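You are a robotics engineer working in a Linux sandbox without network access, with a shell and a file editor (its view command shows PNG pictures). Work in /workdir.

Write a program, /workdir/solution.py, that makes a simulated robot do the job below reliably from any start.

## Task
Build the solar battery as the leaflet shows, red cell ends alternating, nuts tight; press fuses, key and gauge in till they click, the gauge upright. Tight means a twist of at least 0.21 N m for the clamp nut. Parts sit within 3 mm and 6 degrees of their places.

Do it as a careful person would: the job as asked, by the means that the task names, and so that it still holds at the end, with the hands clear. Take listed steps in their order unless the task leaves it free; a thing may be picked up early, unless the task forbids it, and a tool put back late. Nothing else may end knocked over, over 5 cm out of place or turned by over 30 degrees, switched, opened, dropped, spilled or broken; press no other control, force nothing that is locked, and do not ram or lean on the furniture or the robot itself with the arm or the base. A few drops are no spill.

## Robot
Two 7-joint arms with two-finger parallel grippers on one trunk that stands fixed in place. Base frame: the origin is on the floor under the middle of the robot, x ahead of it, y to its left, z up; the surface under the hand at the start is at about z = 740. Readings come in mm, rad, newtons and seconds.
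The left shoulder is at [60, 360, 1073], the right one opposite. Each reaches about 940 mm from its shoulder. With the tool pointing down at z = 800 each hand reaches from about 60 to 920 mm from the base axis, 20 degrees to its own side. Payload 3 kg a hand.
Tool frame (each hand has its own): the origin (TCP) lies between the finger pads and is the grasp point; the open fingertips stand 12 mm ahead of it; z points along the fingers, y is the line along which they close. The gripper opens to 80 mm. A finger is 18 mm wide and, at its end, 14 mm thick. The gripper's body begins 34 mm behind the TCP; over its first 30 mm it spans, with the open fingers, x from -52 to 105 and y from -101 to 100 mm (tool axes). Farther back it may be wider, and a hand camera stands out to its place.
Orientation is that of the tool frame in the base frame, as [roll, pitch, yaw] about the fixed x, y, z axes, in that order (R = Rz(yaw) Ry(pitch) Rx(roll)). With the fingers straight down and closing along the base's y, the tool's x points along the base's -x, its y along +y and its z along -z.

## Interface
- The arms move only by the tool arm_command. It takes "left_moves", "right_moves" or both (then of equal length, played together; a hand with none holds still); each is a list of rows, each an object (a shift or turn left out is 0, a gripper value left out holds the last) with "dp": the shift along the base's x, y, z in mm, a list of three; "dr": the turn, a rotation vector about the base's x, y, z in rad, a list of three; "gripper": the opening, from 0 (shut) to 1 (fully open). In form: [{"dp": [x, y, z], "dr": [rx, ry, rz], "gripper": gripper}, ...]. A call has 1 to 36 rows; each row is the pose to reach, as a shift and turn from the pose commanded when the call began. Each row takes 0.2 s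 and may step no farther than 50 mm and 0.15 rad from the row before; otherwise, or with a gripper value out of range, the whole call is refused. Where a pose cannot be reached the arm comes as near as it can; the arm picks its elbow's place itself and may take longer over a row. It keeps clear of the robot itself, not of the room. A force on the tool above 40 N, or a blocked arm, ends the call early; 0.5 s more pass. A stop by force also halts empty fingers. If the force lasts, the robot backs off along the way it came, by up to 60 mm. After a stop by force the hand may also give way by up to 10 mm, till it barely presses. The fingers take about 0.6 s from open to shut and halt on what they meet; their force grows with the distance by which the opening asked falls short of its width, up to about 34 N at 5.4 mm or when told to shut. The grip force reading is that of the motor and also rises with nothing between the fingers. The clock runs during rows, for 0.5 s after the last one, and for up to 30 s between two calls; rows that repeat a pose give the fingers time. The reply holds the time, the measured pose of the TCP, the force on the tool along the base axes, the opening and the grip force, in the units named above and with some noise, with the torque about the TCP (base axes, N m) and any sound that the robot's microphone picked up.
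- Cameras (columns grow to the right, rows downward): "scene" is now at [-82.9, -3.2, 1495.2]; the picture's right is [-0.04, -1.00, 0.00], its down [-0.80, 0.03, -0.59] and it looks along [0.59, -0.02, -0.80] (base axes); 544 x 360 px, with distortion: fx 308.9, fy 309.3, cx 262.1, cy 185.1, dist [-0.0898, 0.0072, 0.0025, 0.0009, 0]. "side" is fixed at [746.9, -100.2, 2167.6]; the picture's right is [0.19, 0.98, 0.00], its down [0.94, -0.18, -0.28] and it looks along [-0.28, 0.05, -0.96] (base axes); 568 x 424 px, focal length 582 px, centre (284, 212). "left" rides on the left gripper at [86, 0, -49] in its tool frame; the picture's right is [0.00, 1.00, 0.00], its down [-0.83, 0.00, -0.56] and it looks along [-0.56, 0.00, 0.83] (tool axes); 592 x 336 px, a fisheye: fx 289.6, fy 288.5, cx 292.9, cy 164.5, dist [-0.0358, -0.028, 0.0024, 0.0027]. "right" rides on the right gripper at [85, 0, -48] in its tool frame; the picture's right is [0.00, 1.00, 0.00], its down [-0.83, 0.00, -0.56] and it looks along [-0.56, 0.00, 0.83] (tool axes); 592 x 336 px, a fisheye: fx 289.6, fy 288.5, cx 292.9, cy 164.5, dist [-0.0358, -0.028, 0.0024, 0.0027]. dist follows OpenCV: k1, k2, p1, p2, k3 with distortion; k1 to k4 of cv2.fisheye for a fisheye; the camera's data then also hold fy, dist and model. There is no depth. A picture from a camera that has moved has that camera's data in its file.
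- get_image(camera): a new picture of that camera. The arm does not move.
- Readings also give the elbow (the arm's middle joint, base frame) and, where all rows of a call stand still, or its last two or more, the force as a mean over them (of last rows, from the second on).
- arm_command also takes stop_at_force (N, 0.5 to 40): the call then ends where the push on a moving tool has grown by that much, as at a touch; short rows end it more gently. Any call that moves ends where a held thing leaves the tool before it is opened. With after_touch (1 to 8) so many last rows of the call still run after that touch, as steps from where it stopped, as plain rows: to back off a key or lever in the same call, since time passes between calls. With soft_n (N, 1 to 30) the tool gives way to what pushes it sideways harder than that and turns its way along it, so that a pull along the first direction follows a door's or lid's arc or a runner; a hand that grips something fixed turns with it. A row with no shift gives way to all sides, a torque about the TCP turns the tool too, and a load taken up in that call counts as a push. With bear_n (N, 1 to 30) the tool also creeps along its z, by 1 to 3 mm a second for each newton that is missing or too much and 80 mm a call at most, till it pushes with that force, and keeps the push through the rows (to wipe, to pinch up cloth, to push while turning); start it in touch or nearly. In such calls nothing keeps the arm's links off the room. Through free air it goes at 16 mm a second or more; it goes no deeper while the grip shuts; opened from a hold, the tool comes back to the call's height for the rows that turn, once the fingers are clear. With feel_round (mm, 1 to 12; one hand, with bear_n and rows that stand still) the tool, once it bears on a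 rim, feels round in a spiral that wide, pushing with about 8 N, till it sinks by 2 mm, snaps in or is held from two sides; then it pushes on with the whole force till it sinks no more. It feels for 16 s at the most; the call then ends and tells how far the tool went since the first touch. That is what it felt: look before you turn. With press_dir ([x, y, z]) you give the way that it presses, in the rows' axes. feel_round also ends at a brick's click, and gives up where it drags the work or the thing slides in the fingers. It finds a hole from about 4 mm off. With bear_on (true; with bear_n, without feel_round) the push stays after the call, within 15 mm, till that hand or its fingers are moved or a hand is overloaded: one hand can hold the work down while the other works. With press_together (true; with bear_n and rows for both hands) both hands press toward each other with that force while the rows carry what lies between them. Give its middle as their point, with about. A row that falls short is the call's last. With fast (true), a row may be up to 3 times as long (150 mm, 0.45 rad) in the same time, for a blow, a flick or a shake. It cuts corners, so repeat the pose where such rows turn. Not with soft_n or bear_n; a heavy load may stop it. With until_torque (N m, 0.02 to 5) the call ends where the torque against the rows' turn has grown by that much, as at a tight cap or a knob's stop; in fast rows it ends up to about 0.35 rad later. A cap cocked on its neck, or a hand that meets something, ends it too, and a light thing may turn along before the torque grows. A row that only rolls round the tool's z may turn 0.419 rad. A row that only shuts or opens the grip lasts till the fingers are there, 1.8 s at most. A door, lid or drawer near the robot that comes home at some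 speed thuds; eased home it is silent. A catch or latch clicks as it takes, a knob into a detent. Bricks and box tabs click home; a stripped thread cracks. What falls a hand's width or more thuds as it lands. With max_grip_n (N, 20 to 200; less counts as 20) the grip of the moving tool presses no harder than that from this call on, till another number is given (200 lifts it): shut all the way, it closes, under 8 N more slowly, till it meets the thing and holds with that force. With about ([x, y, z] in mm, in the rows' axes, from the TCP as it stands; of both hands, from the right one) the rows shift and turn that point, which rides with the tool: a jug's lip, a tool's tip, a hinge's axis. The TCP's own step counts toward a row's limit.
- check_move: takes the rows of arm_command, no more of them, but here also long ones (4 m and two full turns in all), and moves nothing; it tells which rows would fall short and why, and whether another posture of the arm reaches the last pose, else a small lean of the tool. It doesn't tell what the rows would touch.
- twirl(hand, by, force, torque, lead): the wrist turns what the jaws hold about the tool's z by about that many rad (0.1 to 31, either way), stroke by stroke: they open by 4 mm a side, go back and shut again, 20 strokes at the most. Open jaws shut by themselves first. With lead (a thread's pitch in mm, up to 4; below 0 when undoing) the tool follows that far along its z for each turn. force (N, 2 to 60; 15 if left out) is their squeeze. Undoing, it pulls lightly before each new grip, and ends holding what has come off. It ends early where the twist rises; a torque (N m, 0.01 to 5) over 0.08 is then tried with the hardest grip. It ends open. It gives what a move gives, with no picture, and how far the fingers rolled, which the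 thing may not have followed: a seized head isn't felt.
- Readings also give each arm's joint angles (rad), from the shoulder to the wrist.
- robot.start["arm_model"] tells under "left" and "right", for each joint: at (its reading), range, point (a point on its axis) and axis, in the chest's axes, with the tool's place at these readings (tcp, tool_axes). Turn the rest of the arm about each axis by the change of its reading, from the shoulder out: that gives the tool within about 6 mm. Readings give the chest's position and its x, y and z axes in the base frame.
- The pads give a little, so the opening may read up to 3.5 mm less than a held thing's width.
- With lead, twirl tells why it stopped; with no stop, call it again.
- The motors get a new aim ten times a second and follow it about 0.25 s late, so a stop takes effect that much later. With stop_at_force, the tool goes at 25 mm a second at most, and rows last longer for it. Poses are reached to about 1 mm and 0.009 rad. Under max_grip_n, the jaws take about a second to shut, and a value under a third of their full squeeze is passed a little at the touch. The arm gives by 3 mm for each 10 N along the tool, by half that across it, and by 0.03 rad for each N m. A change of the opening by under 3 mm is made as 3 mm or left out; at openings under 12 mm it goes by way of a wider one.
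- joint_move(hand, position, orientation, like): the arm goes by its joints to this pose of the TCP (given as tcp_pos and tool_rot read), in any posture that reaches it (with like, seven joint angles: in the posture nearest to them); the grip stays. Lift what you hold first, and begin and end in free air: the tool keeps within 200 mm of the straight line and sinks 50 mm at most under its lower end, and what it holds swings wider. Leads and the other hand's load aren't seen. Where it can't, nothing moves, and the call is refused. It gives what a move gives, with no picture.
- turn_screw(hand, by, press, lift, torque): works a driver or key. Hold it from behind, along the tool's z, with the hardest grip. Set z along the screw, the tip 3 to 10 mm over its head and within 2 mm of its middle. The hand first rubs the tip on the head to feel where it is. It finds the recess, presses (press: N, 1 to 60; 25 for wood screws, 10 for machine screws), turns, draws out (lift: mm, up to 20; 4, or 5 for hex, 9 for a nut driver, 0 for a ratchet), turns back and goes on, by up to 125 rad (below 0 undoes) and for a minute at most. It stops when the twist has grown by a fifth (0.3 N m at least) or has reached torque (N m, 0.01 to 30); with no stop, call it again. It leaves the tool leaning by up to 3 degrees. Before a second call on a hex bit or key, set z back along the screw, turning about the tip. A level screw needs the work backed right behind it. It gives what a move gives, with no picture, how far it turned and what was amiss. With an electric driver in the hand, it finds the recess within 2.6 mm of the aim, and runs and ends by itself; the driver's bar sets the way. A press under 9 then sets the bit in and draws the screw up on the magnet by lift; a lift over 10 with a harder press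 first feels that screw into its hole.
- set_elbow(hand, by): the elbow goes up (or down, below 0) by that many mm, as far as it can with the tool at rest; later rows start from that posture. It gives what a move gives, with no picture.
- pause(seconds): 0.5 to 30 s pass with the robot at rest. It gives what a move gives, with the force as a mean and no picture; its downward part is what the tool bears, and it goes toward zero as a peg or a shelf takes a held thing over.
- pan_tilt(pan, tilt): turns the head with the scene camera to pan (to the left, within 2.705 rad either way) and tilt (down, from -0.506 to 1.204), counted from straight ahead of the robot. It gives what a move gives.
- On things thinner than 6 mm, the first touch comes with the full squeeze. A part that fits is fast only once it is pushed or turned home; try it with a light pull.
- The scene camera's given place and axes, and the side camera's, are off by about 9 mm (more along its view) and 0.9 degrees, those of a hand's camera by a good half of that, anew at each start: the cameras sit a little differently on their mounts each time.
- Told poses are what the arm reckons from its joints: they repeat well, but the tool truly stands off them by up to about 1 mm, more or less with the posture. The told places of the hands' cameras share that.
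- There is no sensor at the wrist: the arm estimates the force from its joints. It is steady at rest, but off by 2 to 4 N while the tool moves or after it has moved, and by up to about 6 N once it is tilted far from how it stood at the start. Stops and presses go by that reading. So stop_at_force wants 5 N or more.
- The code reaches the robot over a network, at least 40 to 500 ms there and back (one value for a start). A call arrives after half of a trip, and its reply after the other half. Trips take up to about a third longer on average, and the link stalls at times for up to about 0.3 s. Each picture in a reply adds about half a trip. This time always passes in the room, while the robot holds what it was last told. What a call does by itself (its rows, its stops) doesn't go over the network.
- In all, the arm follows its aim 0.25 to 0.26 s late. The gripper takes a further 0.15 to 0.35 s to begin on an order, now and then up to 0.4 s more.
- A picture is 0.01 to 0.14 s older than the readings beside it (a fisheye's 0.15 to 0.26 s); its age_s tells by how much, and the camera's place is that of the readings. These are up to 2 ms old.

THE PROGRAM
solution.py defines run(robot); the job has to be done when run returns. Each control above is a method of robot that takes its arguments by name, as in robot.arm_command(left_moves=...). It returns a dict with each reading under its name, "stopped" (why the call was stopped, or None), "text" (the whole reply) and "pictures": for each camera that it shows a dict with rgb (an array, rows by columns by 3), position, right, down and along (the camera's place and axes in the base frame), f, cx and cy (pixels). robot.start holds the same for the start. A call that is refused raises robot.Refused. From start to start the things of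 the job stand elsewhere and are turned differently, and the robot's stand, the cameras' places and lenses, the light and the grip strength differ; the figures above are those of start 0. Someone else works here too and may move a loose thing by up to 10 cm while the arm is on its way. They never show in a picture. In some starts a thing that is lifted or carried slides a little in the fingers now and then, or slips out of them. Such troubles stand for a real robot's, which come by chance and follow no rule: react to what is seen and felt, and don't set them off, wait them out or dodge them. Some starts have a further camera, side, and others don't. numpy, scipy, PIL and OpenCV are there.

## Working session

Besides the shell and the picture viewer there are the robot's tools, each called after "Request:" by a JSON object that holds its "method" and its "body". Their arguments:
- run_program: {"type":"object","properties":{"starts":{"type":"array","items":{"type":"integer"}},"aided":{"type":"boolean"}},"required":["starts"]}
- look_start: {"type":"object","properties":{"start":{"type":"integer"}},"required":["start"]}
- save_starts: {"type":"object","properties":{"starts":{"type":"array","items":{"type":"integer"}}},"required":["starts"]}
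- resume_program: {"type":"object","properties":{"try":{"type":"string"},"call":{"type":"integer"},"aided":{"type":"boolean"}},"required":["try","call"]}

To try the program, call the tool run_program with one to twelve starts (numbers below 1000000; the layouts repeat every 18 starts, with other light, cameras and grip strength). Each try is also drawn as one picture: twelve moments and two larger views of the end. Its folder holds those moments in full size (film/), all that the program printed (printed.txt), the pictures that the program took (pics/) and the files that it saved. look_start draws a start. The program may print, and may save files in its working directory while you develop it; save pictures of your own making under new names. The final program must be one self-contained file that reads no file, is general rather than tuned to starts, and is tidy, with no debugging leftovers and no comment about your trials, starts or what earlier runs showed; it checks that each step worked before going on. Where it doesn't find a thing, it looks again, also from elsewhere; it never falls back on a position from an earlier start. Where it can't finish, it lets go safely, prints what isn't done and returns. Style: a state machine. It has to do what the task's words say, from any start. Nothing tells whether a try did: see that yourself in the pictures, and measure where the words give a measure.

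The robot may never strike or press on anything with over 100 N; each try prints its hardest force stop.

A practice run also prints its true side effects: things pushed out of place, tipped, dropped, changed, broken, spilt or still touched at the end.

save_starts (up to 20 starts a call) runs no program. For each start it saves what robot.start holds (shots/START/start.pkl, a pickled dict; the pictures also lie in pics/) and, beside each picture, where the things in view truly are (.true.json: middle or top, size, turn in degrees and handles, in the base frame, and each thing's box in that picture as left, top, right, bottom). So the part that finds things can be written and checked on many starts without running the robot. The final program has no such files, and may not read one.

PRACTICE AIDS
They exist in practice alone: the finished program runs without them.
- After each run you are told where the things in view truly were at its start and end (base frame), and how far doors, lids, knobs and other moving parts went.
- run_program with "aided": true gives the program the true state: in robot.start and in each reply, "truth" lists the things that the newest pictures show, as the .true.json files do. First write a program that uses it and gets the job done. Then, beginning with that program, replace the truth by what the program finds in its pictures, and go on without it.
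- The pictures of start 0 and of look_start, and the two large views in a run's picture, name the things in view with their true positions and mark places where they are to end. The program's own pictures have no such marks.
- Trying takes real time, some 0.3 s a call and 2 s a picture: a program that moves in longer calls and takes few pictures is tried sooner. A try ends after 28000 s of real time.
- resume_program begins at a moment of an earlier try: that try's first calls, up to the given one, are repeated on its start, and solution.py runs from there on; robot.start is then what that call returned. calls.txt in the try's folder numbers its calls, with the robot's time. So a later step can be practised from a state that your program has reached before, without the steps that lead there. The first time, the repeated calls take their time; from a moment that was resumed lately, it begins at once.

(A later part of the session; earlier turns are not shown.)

View /workdir/tmp/m0.png

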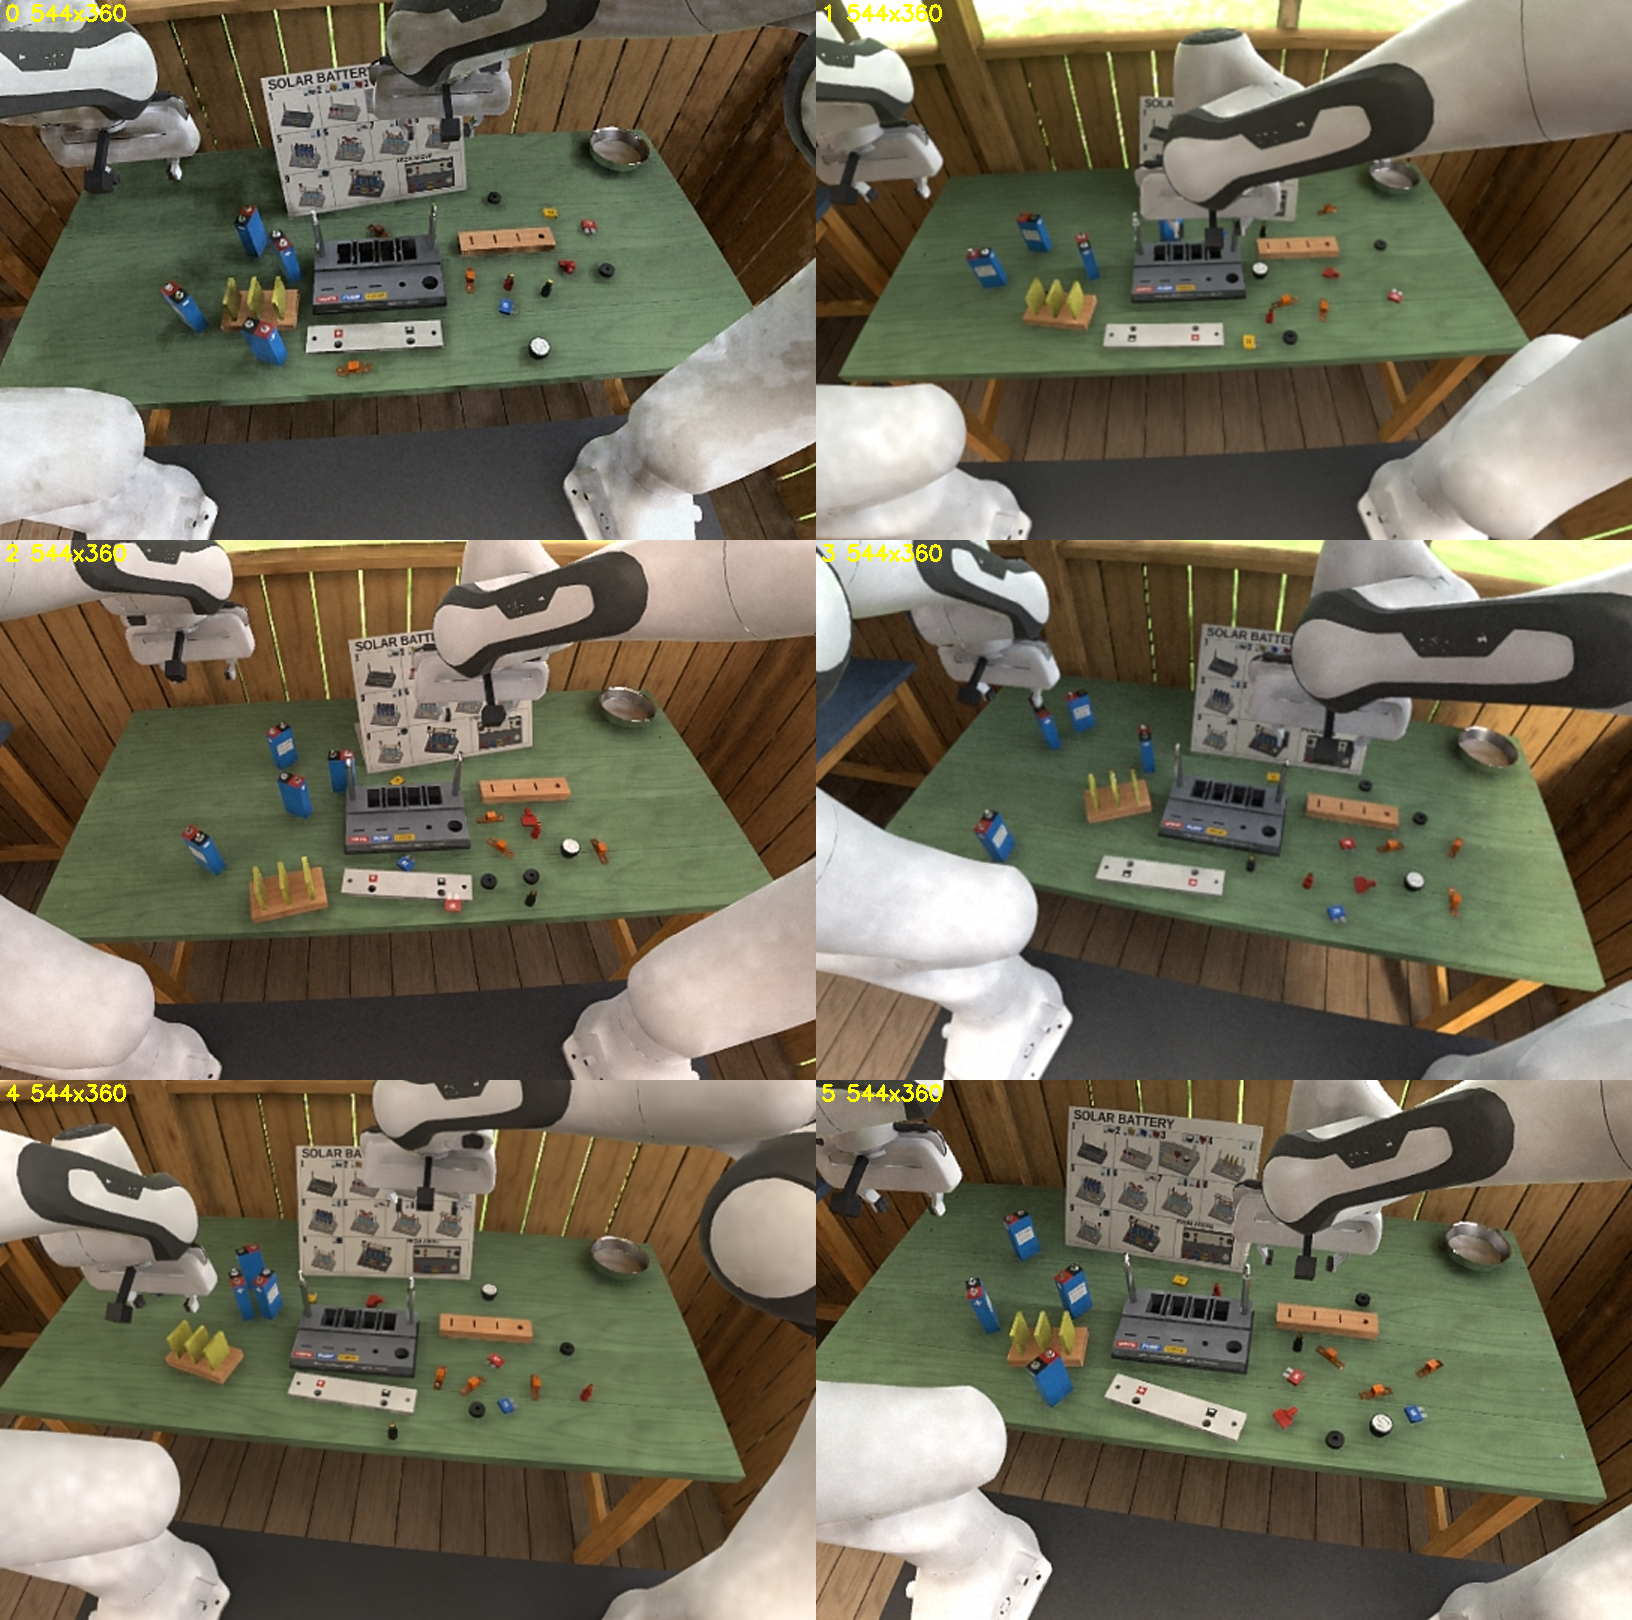

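View /workdir/tmp/m1.png

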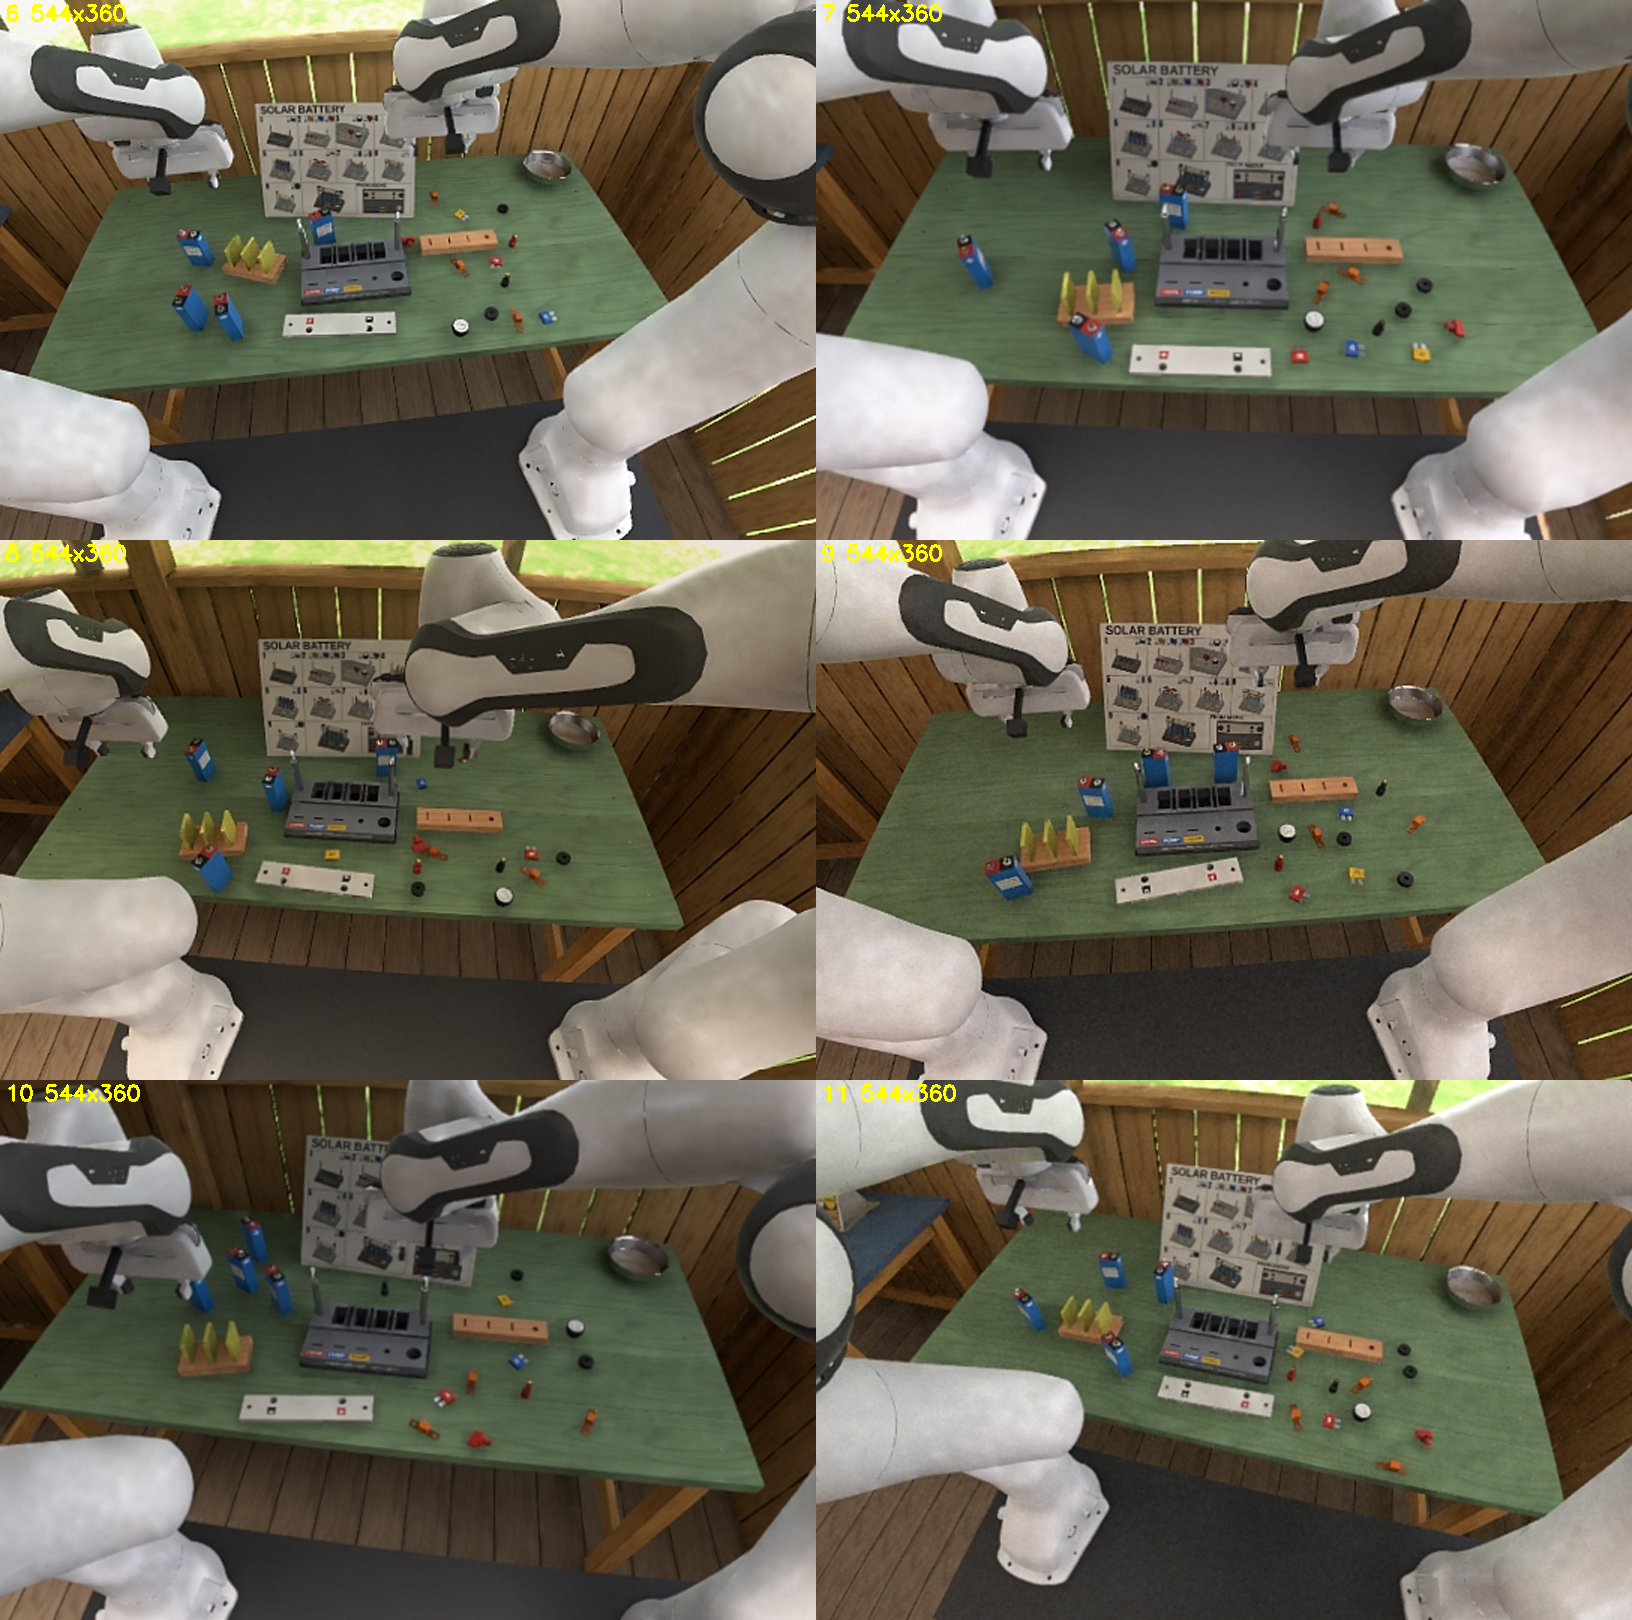

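View /workdir/tmp/m2.png

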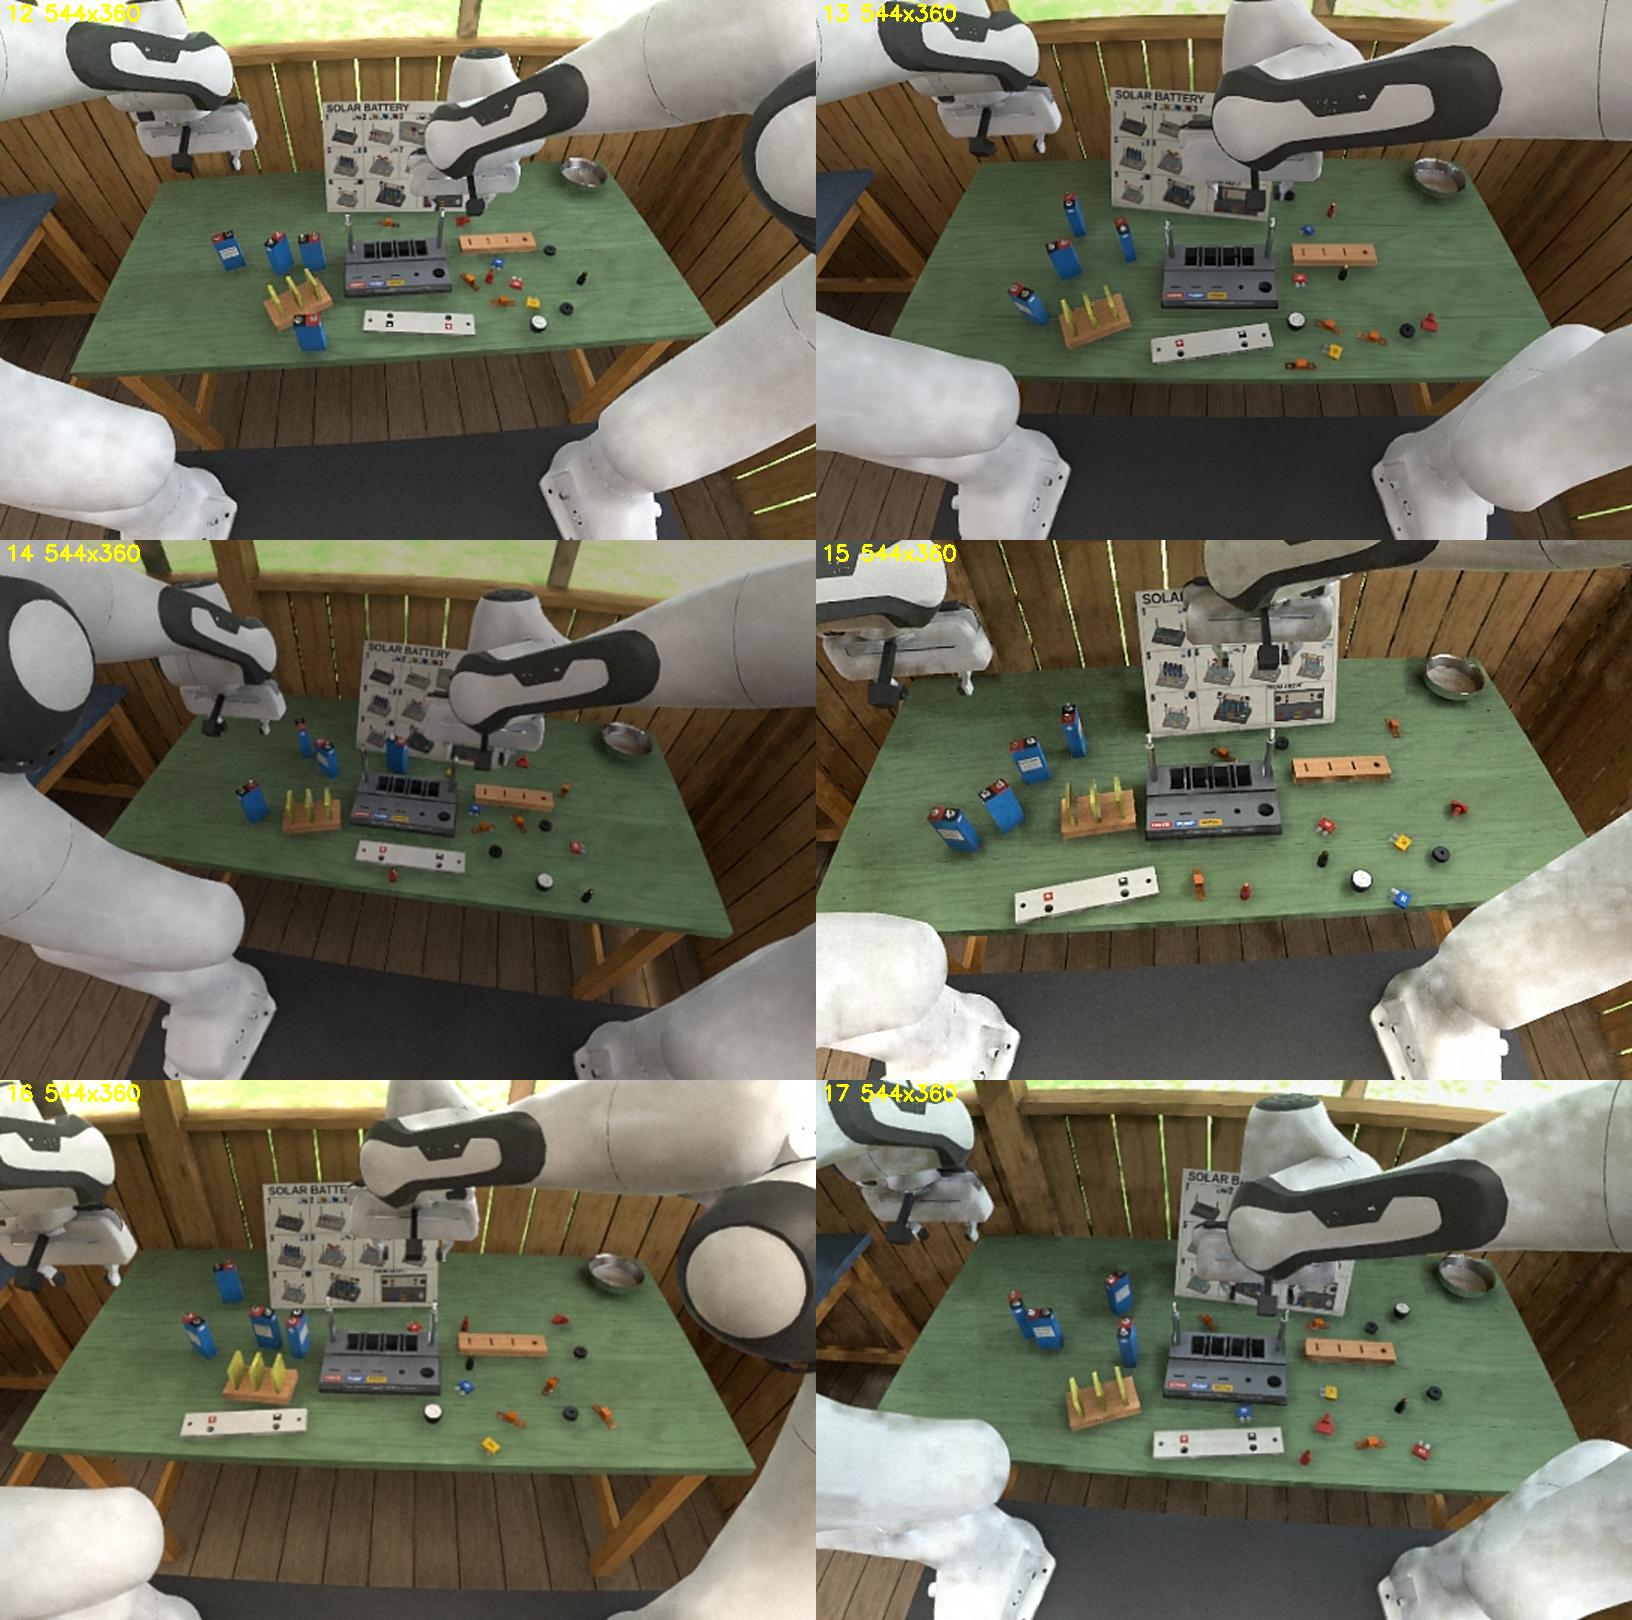

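```bash
cd /workdir; cat > base.py <<'E'
import numpy as np, cv2, math, pickle
from scipy.spatial.transform import Rotation as Rot
DOWN=np.diag([-1.,1.,-1.])
def Rz(a): return Rot.from_rotvec([0,0,a]).as_matrix()
def Ry(a): return Rot.from_rotvec([0,a,0]).as_matrix()
def Rx(a): return Rot.from_rotvec([a,0,0]).as_matrix()
class Arm:
    def __init__(s,robot,name,r=None):
        s.robot=robot; s.name=name; s.read(r or robot.start); s.sync()
    def read(s,r):
        s.r=r
        s.pos=np.array(r[s.name+'_tcp_pos'],float)
        s.rot=Rot.from_euler('xyz',r[s.name+'_tool_rot']).as_matrix()
    def sync(s): s.p=s.pos.copy(); s.R=s.rot.copy()
    def go(s,p=None,R=None,g=None,step=45,astep=0.14,hold=0,**kw):
        p=s.p if p is None else np.array(p,float); R=s.R if R is None else R
        d=p-s.p; w=Rot.from_matrix(R@s.R.T).as_rotvec()
        n=max(1,math.ceil(np.linalg.norm(d)/step),math.ceil(np.linalg.norm(w)/astep))
        rows=[{'dp':list(d*k/n),'dr':list(w*k/n)} for k in range(1,n+1)]
        rows+= [dict(rows[-1]) for _ in range(hold)]
        if g is not None:
            for r in rows: r['gripper']=g
        r=s.robot.arm_command(**{s.name+'_moves':rows},**kw)
        s.read(r); s.p=p; s.R=R
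        if r['stopped']: print('STOP',r['stopped']); s.sync()
        return r
LOG=[]
def snap(robot,cam,tag,arm=None):
    r=robot.get_image(camera=cam)
    p=r['pictures'][cam]
    LOG.append(dict(tag=tag,cam=cam,pic=p,r={k:v for k,v in r.items() if k!='pictures'}))
    return r
def dump(name='log.pkl'):
    pickle.dump(LOG,open(name,'wb'))
E
cat > ex1.py <<'E'
def run(robot):
    import time
    print([k for k in dir(robot) if not k.startswith('_')])
    print([ (t['name'],t['centre']) for t in robot.start.get('truth',[])])
    R=Arm(robot,'right'); L=Arm(robot,'left')
    # leaflet
    for i,(p) in enumerate([(660,-20,1010),(680,60,985),(690,-90,985),(660,60,900),(670,-90,900),(640,60,850),(650,-90,850)]):
        p=np.array(p,float)
        if i==0: p=np.array([600,-20,1000.])
        else: p[0]-=35
        if p[2]<930: p[2]=930 if p[2]==900 else 915
        if i>4: Rr=Ry(-0.15)@DOWN
        else: Rr=Ry(-0.55)@DOWN
        t=time.time()
        r=R.go(p,Rr,hold=1)
        if i==0: print(r['text']); print(r.keys(), r['pictures'].keys())
        r=snap(robot,'right',f'leaf{i}')
        print(i,time.time()-t,R.pos,r['pictures'].keys())
        if i==0: print(r['text']); print(r.keys()); print(r.get('truth'))
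    dump()
E
cat base.py ex1.py > solution.py
```

```text
(no output)
```

Request:
{"method": "run_program", "body": {"starts": [0], "aided": true}}

```text
start 0: the program ran to its end; ended at 14 s after 14 calls; force stops 0; side effects: none; picture: runs/002_start0/film.png
truly, at the start (base frame, mm): battery cell middle [319.0, 203.0, 798.0], turned -23.0 degrees; battery cell middle [402.0, 362.0, 798.0], turned 139.0 degrees; battery cell middle [584.0, 258.0, 798.0], turned 74.0 degrees; battery cell middle [509.0, 181.0, 798.0], turned -58.0 degrees; insulating plate middle [417.0, 275.0, 782.0], turned -92.0 degrees; copper link middle [606.0, -7.0, 749.0], turned -133.0 degrees; insulating plate middle [415.0, 230.0, 782.0], turned -92.0 degrees; copper link middle [283.0, 52.0, 749.0], turned 96.0 degrees; insulating plate middle [413.0, 185.0, 782.0], turned -92.0 degrees; copper link middle [462.0, -184.0, 749.0], turned -8.0 degrees; red terminal middle [440.0, -258.0, 761.0], turned -73.0 degrees; black terminal middle [418.0, -328.0, 761.0], turned -132.0 degrees; pressure plate middle [342.0, 13.0, 746.0], turned -91.0 degrees; clamp nut middle [458.0, -466.0, 748.0], turned 126.0 degrees; clamp nut middle [684.0, -277.0, 748.0], turned -178.0 degrees; red fuse middle [583.0, -472.0, 744.0], turned 82.0 degrees
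truly, at the end (base frame, mm): battery cell middle [319.0, 203.0, 798.0], turned -23.0 degrees; battery cell middle [402.0, 362.0, 798.0], turned 139.0 degrees; battery cell middle [584.0, 258.0, 798.0], turned 74.0 degrees; battery cell middle [509.0, 181.0, 798.0], turned -58.0 degrees; insulating plate middle [417.0, 275.0, 782.0], turned -92.0 degrees; copper link middle [606.0, -7.0, 749.0], turned -133.0 degrees; insulating plate middle [415.0, 230.0, 782.0], turned -92.0 degrees; copper link middle [283.0, 52.0, 749.0], turned 96.0 degrees; insulating plate middle [413.0, 185.0, 782.0], turned -92.0 degrees; copper link middle [462.0, -184.0, 749.0], turned -8.0 degrees; red terminal middle [440.0, -258.0, 761.0], turned -73.0 degrees; black terminal middle [418.0, -328.0, 761.0], turned -132.0 degrees; pressure plate middle [342.0, 13.0, 746.0], turned -91.0 degrees; clamp nut middle [458.0, -466.0, 748.0], turned 126.0 degrees; clamp nut middle [684.0, -277.0, 748.0], turned -178.0 degrees; red fuse middle [583.0, -472.0, 744.0], turned 82.0 degrees
: 'battery cell', 'centre': [402.0, 362.0, 798.0], 'size': [27.0, 52.0, 117.0], 'yaw': 139.0, 'tilt': 0, 'foot_top_z': [740.0, 857.0]}, {'name': 'battery cell', 'centre': [584.0, 258.0, 798.0], 'size': [27.0, 52.0, 117.0], 'yaw': 74.0, 'tilt': 0, 'foot_top_z': [740.0, 857.0]}, {'name': 'battery cell', 'centre': [509.0, 181.0, 798.0], 'size': [27.0, 52.0, 117.0], 'yaw': -58.0, 'tilt': 0, 'foot_top_z': [740.0, 857.0]}, {'name': 'insulating plate', 'centre': [417.0, 275.0, 782.0], 'size': [8.0, 58.0, 75.0], 'yaw': -92.0, 'tilt': 0, 'foot_top_z': [745.0, 820.0]}, {'name': 'copper link', 'centre': [606.0, -7.0, 749.0], 'size': [62.0, 15.0, 19.0], 'yaw': -133.0, 'tilt': 0, 'foot_top_z': [740.0, 759.0]}, {'name': 'insulating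 plate', 'centre': [415.0, 230.0, 782.0], 'size': [8.0, 58.0, 75.0], 'yaw': -92.0, 'tilt': 0, 'foot_top_z': [745.0, 820.0]}, {'name': 'copper link', 'centre': [283.0, 52.0, 749.0], 'size': [62.0, 15.0, 19.0], 'yaw': 96.0, 'tilt': 0, 'foot_top_z': [740.0, 759.0]}, {'name': 'insulating plate', 'centre': [413.0, 185.0, 782.0], 'size': [8.0, 58.0, 75.0], 'yaw': -92.0, 'tilt': 0, 'foot_top_z': [745.0, 820.0]}, {'name': 'copper link', 'centre': [462.0, -184.0, 749.0], 'size': [62.0, 15.0, 19.0], 'yaw': -8.0, 'tilt': 0, 'foot_top_z': [740.0, 759.0]}, {'name': 'red terminal', 'centre': [440.0, -258.0, 761.0], 'size': [18.0, 18.0, 43.0], 'yaw': -73.0, 'tilt': 0, 'foot_top_z': [740.0, 783.0]}, {'name': 'black terminal', 'centre': [418.0, -328.0, 761.0], 'size': [18.0, 18.0, 43.0], 'yaw': -132.0, 'tilt': 0, 'foot_top_z': [740.0, 783.0]}, {'name': 'pressure plate', 'centre': [342.0, 13.0, 746.0], 'size': [248.0, 54.0, 12.0], 'yaw': -91.0, 'tilt': 0, 'foot_top_z': [740.0, 752.0]}, {'name': 'clamp nut', 'centre': [458.0, -466.0, 748.0], 'size': [30.0, 30.0, 17.0], 'yaw': 126.0, 'tilt': 0, 'foot_top_z': [740.0, 757.0]}, {'name': 'clamp nut', 'centre': [684.0, -277.0, 748.0], 'size': [30.0, 30.0, 17.0], 'yaw': -178.0, 'tilt': 0, 'foot_top_z': [740.0, 757.0]}, {'name': 'red fuse', 'centre': [583.0, -472.0, 744.0], 'size': [29.0, 9.0, 34.0], 'yaw': 82.0, 'tilt': 90, 'foot_top_z': [740.0, 749.0]}]
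1 0.9702761173248291 [645.   59.6 985.1] dict_keys(['right'])
2 1.279465913772583 [654.6 -90.5 985.4] dict_keys(['right'])
3 1.1358163356781006 [624.9  60.3 930.3] dict_keys(['right'])
4 1.0310420989990234 [634.4 -90.6 930.4] dict_keys(['right'])
5 1.4249773025512695 [605.9  59.2 914.9] dict_keys(['right'])
6 1.2825334072113037 [615.  -90.  914.5] dict_keys(['right'])
```

```bash
cd /workdir; ls -R runs/002_start0 | head -60; head -c 2500 runs/002_start0/printed.txt; echo; cat runs/002_start0/calls.txt | cut -c1-200 | head -5
python3 - <<'E'
import cv2,numpy as np,pickle
L=pickle.load(open('runs/002_start0/log.pkl','rb'))
ims=[cv2.resize(l['pic']['rgb'][::-1,::-1,::-1],None,fx=1.5,fy=1.5,interpolation=cv2.INTER_CUBIC) for l in L[1:]]
cv2.imwrite('tmp/a.png',np.vstack([np.hstack(ims[j:j+2]) for j in (0,2,4)]))
E
```

```text
runs/002_start0:
calls.txt
film
film.png
log.pkl
pics
printed.txt
solution.py

runs/002_start0/film:
00_0s.png
01_0s.png
02_5s.png
03_5s.png
04_5s.png
05_5s.png
06_12s.png
07_12s.png
08_12s.png
09_12s.png
10_14s.png
11_14s.png

runs/002_start0/pics:
000_left.json
000_left.png
000_right.json
000_right.png
000_scene.json
000_scene.png
000_side.json
000_side.png
002_right.json
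002_right.png
004_right.json
004_right.png
007_right.json
007_right.png
009_right.json
009_right.png
011_right.json
011_right.png
014_right.json
014_right.png
016_right.json
016_right.png
['Refused', 'start']
[('battery cell', [319.0, 203.0, 798.0]), ('battery cell', [402.0, 362.0, 798.0]), ('battery cell', [584.0, 258.0, 798.0]), ('battery cell', [509.0, 181.0, 798.0]), ('insulating plate', [417.0, 275.0, 782.0]), ('copper link', [606.0, -7.0, 749.0]), ('insulating plate', [415.0, 230.0, 782.0]), ('copper link', [283.0, 52.0, 749.0]), ('insulating plate', [413.0, 185.0, 782.0]), ('copper link', [462.0, -184.0, 749.0]), ('red terminal', [440.0, -258.0, 761.0]), ('black terminal', [418.0, -328.0, 761.0]), ('pressure plate', [342.0, 13.0, 746.0]), ('clamp nut', [458.0, -466.0, 748.0]), ('clamp nut', [684.0, -277.0, 748.0]), ('red fuse', [583.0, -472.0, 744.0])]
time_s: 1.6
left_tcp_pos: [451.7, 332.3, 1073.0]
left_tool_rot: [3.142, 0.0, -3.141]
left_contact_force: [-0.4, 0.2, -0.3]
left_torque: [-0.06, -0.22, 0.16]
left_grip_width: 79.9
left_grip_force: 0.0
left_joint angles: [0.044, -0.478, 0.024, 2.548, 0.014, 1.072, 0.061]
left_elbow: [-12.2, 361.0, 1390.7]
right_tcp_pos: [599.8, -20.2, 999.6]
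right_tool_rot: [3.14, 0.546, 3.14]
right_contact_force: [-1.1, 0.0, 1.6]
right_torque: [0.06, -0.12, 0.13]
right_grip_width: 79.9
right_grip_force: 0.0
right_joint angles: [0.487, 0.206, 0.086, 2.128, -0.756, 0.442, 1.199]
right_elbow: [185.0, -286.2, 1365.1]
right joints allow a turn about the tool's z of: [0.873, -4.887]
chest position: [-0.1, 0.1, 1073.0]
chest axes: [[1.0, 0.0001, 0.0], [-0.0001, 1.0, 0.0001], [0.0, -0.0001, 1.0]]
head pan, tilt: [-0.04, 0.934]
dict_keys(['stopped', 'text', 'time_s', 'left_tcp_pos', 'left_tool_rot', 'left_contact_force', 'left_torque', 'left_grip_width', 'left_grip_force', 'left_joint angles', 'left_elbow', 'right_tcp_pos', 'right_tool_rot', 'right_contact_force', 'right_torque', 'right_grip_width', 'right_grip_force', 'right_joint angles', 'right_elbow', "right joints allow a turn about the tool's z of", 'chest position', 'chest axes', 'head pan, tilt', 'truth', 'pictures']) dict_keys([])
0 1.1782307624816895 [599.8 -20.2 999.6] dict_keys(['right'])
taken
dict_keys(['stopped', 'text', 'taken', 'truth', 'pictures'])
[{'name': 'battery cell', 'centre': [319.0, 203.0, 798.0], 'size': [27.0, 52.0, 117.0], 'yaw': -23.0, 'tilt': 0, 'foot_top_z': [740.0, 857.0]}, {'name': 'battery cell', 'centre': [402.0, 362.0, 798.0], 'size': [27.0, 52.0, 117.0], 'yaw': 139.0, 'tilt': 0, 'foot_top_z': [740.0, 857.0]}, {'name': 'battery cell', 'centre': [584.0, 258.0, 798.0], 'size': [27.0, 52.0, 117.0], 'yaw': 74.0, 'tilt': 0, 'foot
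1 1.6 s arm_command
2 1.7 s get_image
3 3.2 s arm_command
4 3.4 s get_image
5 5.2 s arm_command
```

View /workdir/tmp/a.png

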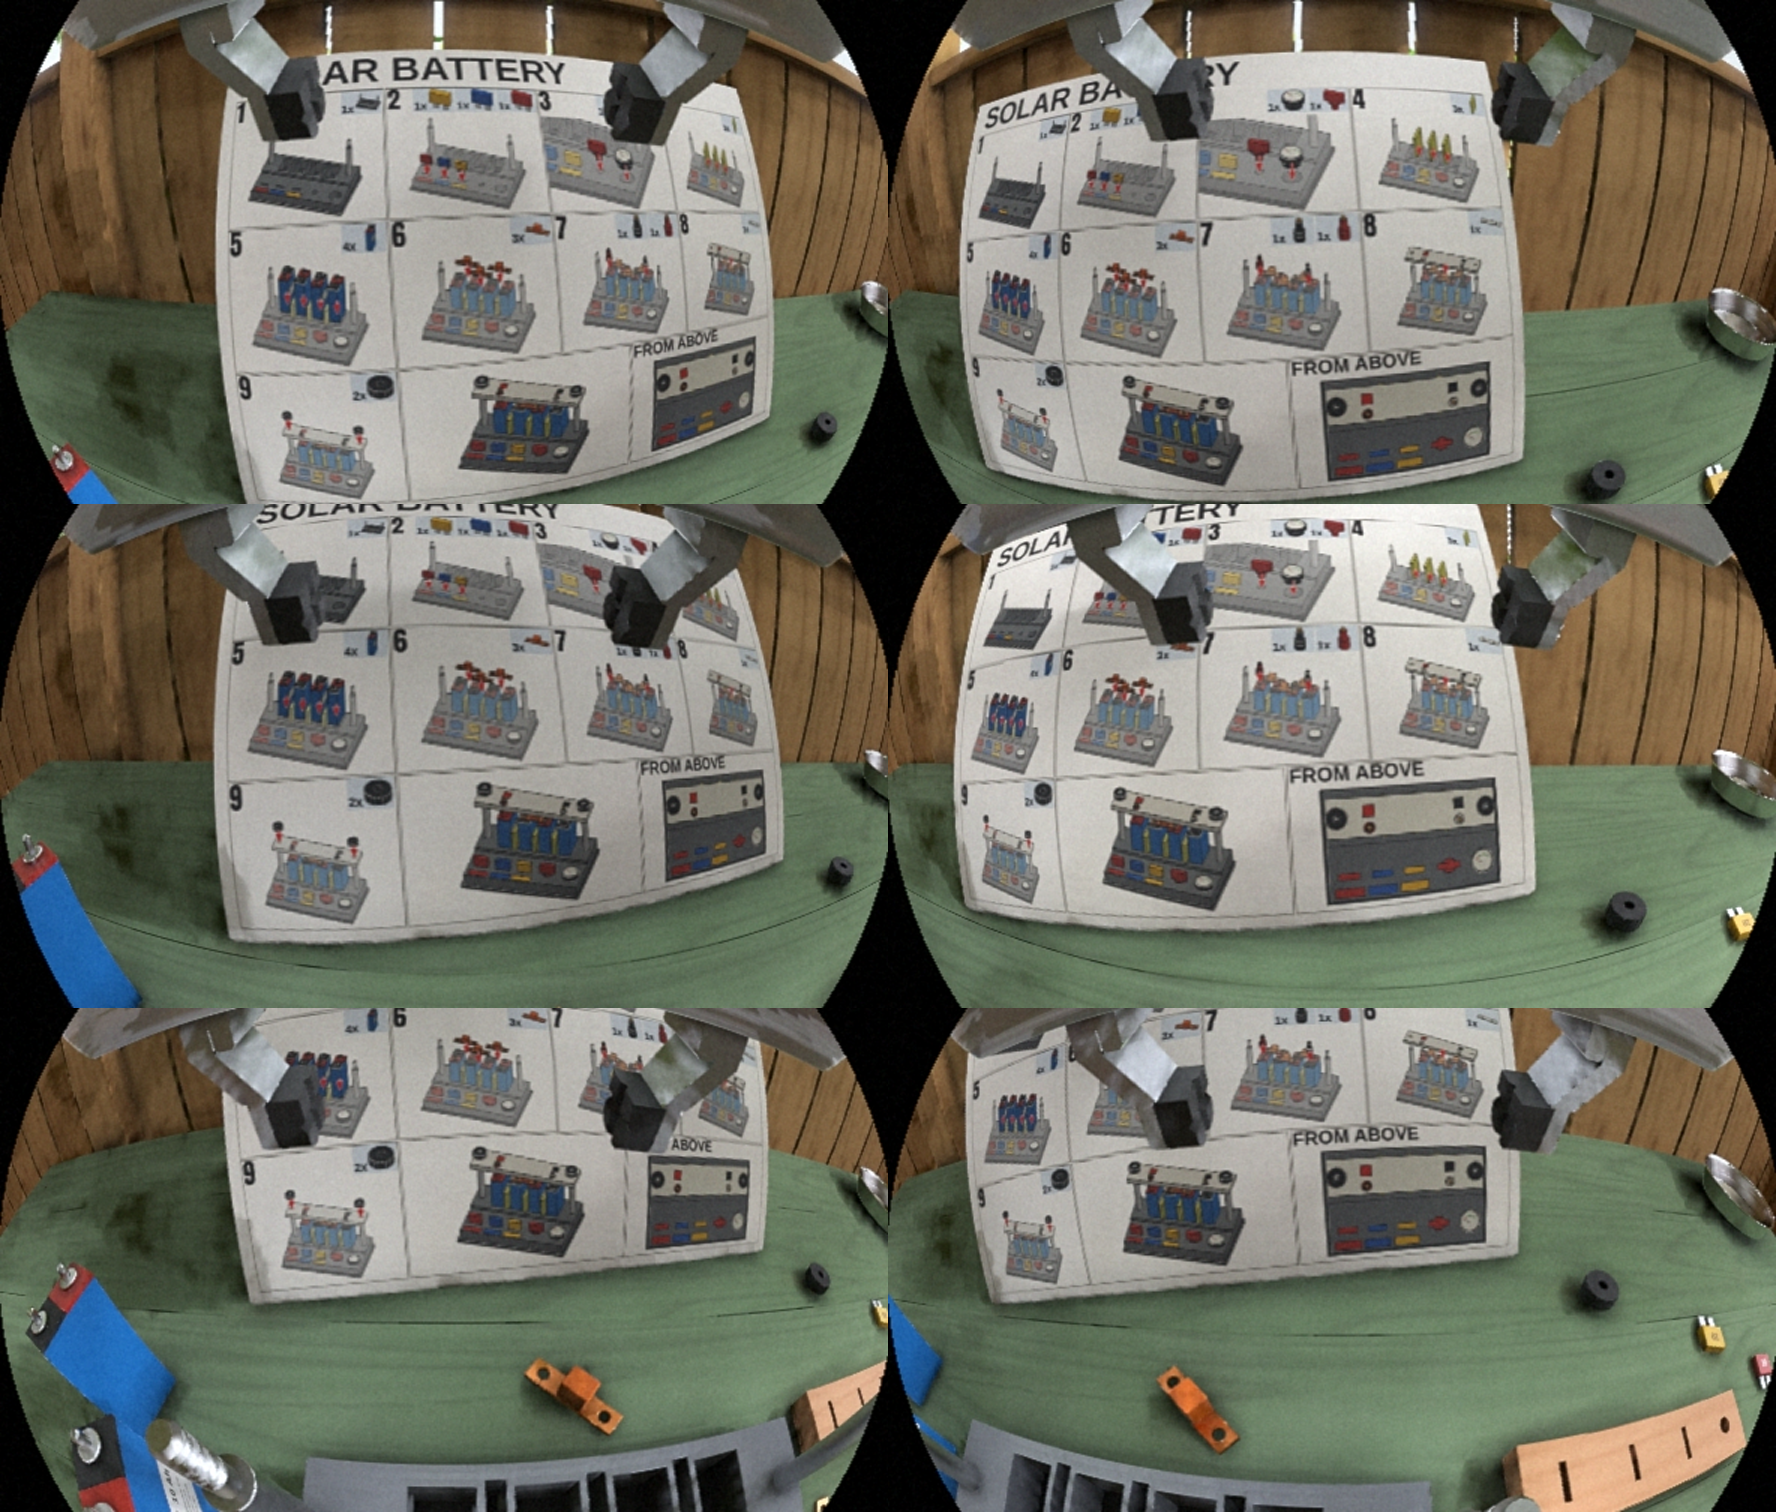

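```bash
cd /workdir
cat >> base.py <<'E'
CAM_P=np.array([85.5,0,-48.5]); CAM_A=math.atan2(0.5624,0.8268)
def view(target,dist,yaw=0.,lean=0.):
    """TCP pose so that the camera looks at target from dist; lean = angle of the view off vertical"""
    R=Rz(yaw)@Ry(CAM_A-lean)@DOWN
    along=R@np.array([-math.sin(CAM_A),0,math.cos(CAM_A)])
    return np.array(target,float)-dist*along-R@CAM_P,R
def visit(a,p,R,zs=None):
    if zs:
        if a.p[2]<zs: a.go([a.p[0],a.p[1],zs])
        a.go([p[0],p[1],max(zs,p[2])],R)
    a.go(p,R,hold=2)
E
cat > ex1.py <<'E'
def run(robot):
    R=Arm(robot,'right'); L=Arm(robot,'left')
    k=0
    for t,d,yaw,lean in [((490,0,770),330,0,0.6),((490,0,770),330,0.9,0.6),((490,0,770),330,-0.9,0.6),((490,0,770),330,1.57,0.3),((490,0,770),330,-1.57,0.3),((490,0,770),300,0,0.0),((490,0,770),260,0,0.3)]:
        p,Q=view(t,d,yaw,lean); visit(R,p,Q,930); snap(robot,'right',f'base{k}'); k+=1
    for t,d,yaw,lean in [((440,60,765),150,0,0.2),((440,-60,765),150,0,0.2),((530,10,775),150,0,0.1),((345,80,750),140,0,0.2),((345,-60,750),140,0,0.2),
        ((462,-200,750),140,0,0.3),((430,-290,750),140,0,0.6),((370,-240,745),130,0,0.1),((320,-310,760),140,0,0.1),((320,-310,755),140,0,0.9),((470,-420,748),130,0,0.1),((470,-420,748),140,-1.57,0.8),((470,-420,748),140,0,0.8),((600,-440,745),130,0,0.1),((600,-440,745),140,0,0.8),((555,-280,760),160,0,0.1),((555,-280,760),170,0,0.8)]:
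        p,Q=view(t,d,yaw,lean); visit(R,p,Q,930); snap(robot,'right',f'near{k}'); print(k,R.pos,p); k+=1
    visit(R,np.array([500,-300,1000.]),DOWN,930)
    for t,d,yaw,lean in [((490,0,770),330,0,0.6),((490,0,770),330,0.9,0.6),((490,0,770),330,-0.9,0.6),((490,0,770),330,-1.57,0.3),((490,0,770),300,0,0.0),
        ((402,362,850),140,0,0.1),((402,362,840),150,0.85,0.9),((402,362,840),150,-0.7,0.9),((415,230,800),190,0,0.1),((415,230,790),200,-1.57,0.7),((523,125,880),140,0,0.8),((523,125,880),130,0,0.1)]:
        p,Q=view(t,d,yaw,lean); visit(L,p,Q,930); snap(robot,'left',f'left{k}'); print(k,L.pos,p); k+=1
    dump()
E
cat base.py ex1.py > solution.py
cat > geo.py <<'E'
import numpy as np, cv2, pickle
from scipy.spatial.transform import Rotation as Rot
class Cam:
    def __init__(s,pic,corr=None):
        s.pic=pic; s.rgb=pic['rgb']
        s.R0=np.array([pic['right'],pic['down'],pic['along']],float).T
        u,_,vt=np.linalg.svd(s.R0); s.R0=u@vt
        s.p0=np.array(pic['position'],float)
        s.f=np.array([pic['f'],pic.get('fy',pic['f'])]); s.c=np.array([pic['cx'],pic['cy']])
        s.k=np.array(pic.get('dist',[0,0,0,0,0]),float); s.fish=pic.get('model')=='fisheye'
        s.set(np.zeros(6) if corr is None else corr)
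    def set(s,c):
        s.R=s.R0@Rot.from_rotvec(c[3:6]).as_matrix(); s.p=s.p0+s.R0@c[:3]; return s
    def proj(s,X):
        Y=(np.asarray(X,float)-s.p)@s.R
        if s.fish:
            r=np.hypot(Y[...,0],Y[...,1]); t=np.arctan2(r,Y[...,2]); t2=t*t; k=s.k
            d=t*(1+t2*(k[0]+t2*(k[1]+t2*(k[2]+t2*k[3]))))
            return Y[...,:2]*(d/np.maximum(r,1e-9))[...,None]*s.f+s.c
        x=Y[...,0]/Y[...,2]; y=Y[...,1]/Y[...,2]; r2=x*x+y*y; k=s.k
        g=1+r2*(k[0]+r2*(k[1]+r2*k[4]))
        return np.stack([x*g+2*k[2]*x*y+k[3]*(r2+2*x*x),y*g+k[2]*(r2+2*y*y)+2*k[3]*x*y],-1)*s.f+s.c
    def ray(s,uv):
        m=(np.asarray(uv,float)-s.c)/s.f
        if s.fish:
            d=np.hypot(m[...,0],m[...,1]); t=d.copy(); k=s.k
            for _ in range(12):
                t2=t*t; t=d/(1+t2*(k[0]+t2*(k[1]+t2*(k[2]+t2*k[3]))))
            Y=np.concatenate([m*(np.sin(t)/np.maximum(d,1e-9))[...,None],np.cos(t)[...,None]],-1)
        else:
            x,y=m[...,0].copy(),m[...,1].copy(); k=s.k
            for _ in range(12):
                r2=x*x+y*y; g=1+r2*(k[0]+r2*(k[1]+r2*k[4]))
                x,y=(m[...,0]-2*k[2]*x*y-k[3]*(r2+2*x*x))/g,(m[...,1]-k[2]*(r2+2*y*y)-2*k[3]*x*y)/g
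            Y=np.stack([x,y,np.ones_like(x)],-1); Y/=np.linalg.norm(Y,axis=-1,keepdims=True)
        return Y@s.R.T
    def onz(s,uv,z):
        d=s.ray(uv); return s.p+d*((z-s.p[2])/d[...,2])[...,None]
    def warp(s,o,a,b,ra,rb,res):
        """rows along a (from ra[0] to ra[1]), columns along b"""
        A=np.arange(int(abs(ra[1]-ra[0])*res))/res*np.sign(ra[1]-ra[0])+ra[0]; B=np.arange(int(abs(rb[1]-rb[0])*res))/res*np.sign(rb[1]-rb[0])+rb[0]
        X=np.asarray(o,float)+A[:,None,None]*np.asarray(a,float)+B[None,:,None]*np.asarray(b,float)
        uv=s.proj(X).astype(np.float32)
        return cv2.remap(s.rgb,uv[...,0],uv[...,1],cv2.INTER_CUBIC)
def load(run): return pickle.load(open(f'runs/{run}/log.pkl','rb'))
def mosaic(ims,n,out='tmp/a.png'):
    h=max(i.shape[0] for i in ims); w=max(i.shape[1] for i in ims)
    ims=[np.pad(i,((0,h-i.shape[0]),(0,w-i.shape[1]),(0,0))) for i in ims]
    while len(ims)%n: ims.append(np.zeros_like(ims[0]))
    cv2.imwrite(out,np.vstack([np.hstack(ims[j:j+n]) for j in range(0,len(ims),n)])[...,::-1])
def lab(im,t):
    im=np.ascontiguousarray(im); cv2.putText(im,str(t),(4,16),0,0.55,(255,255,0),1,cv2.LINE_AA); return im
E
```

```text
(no output)
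```

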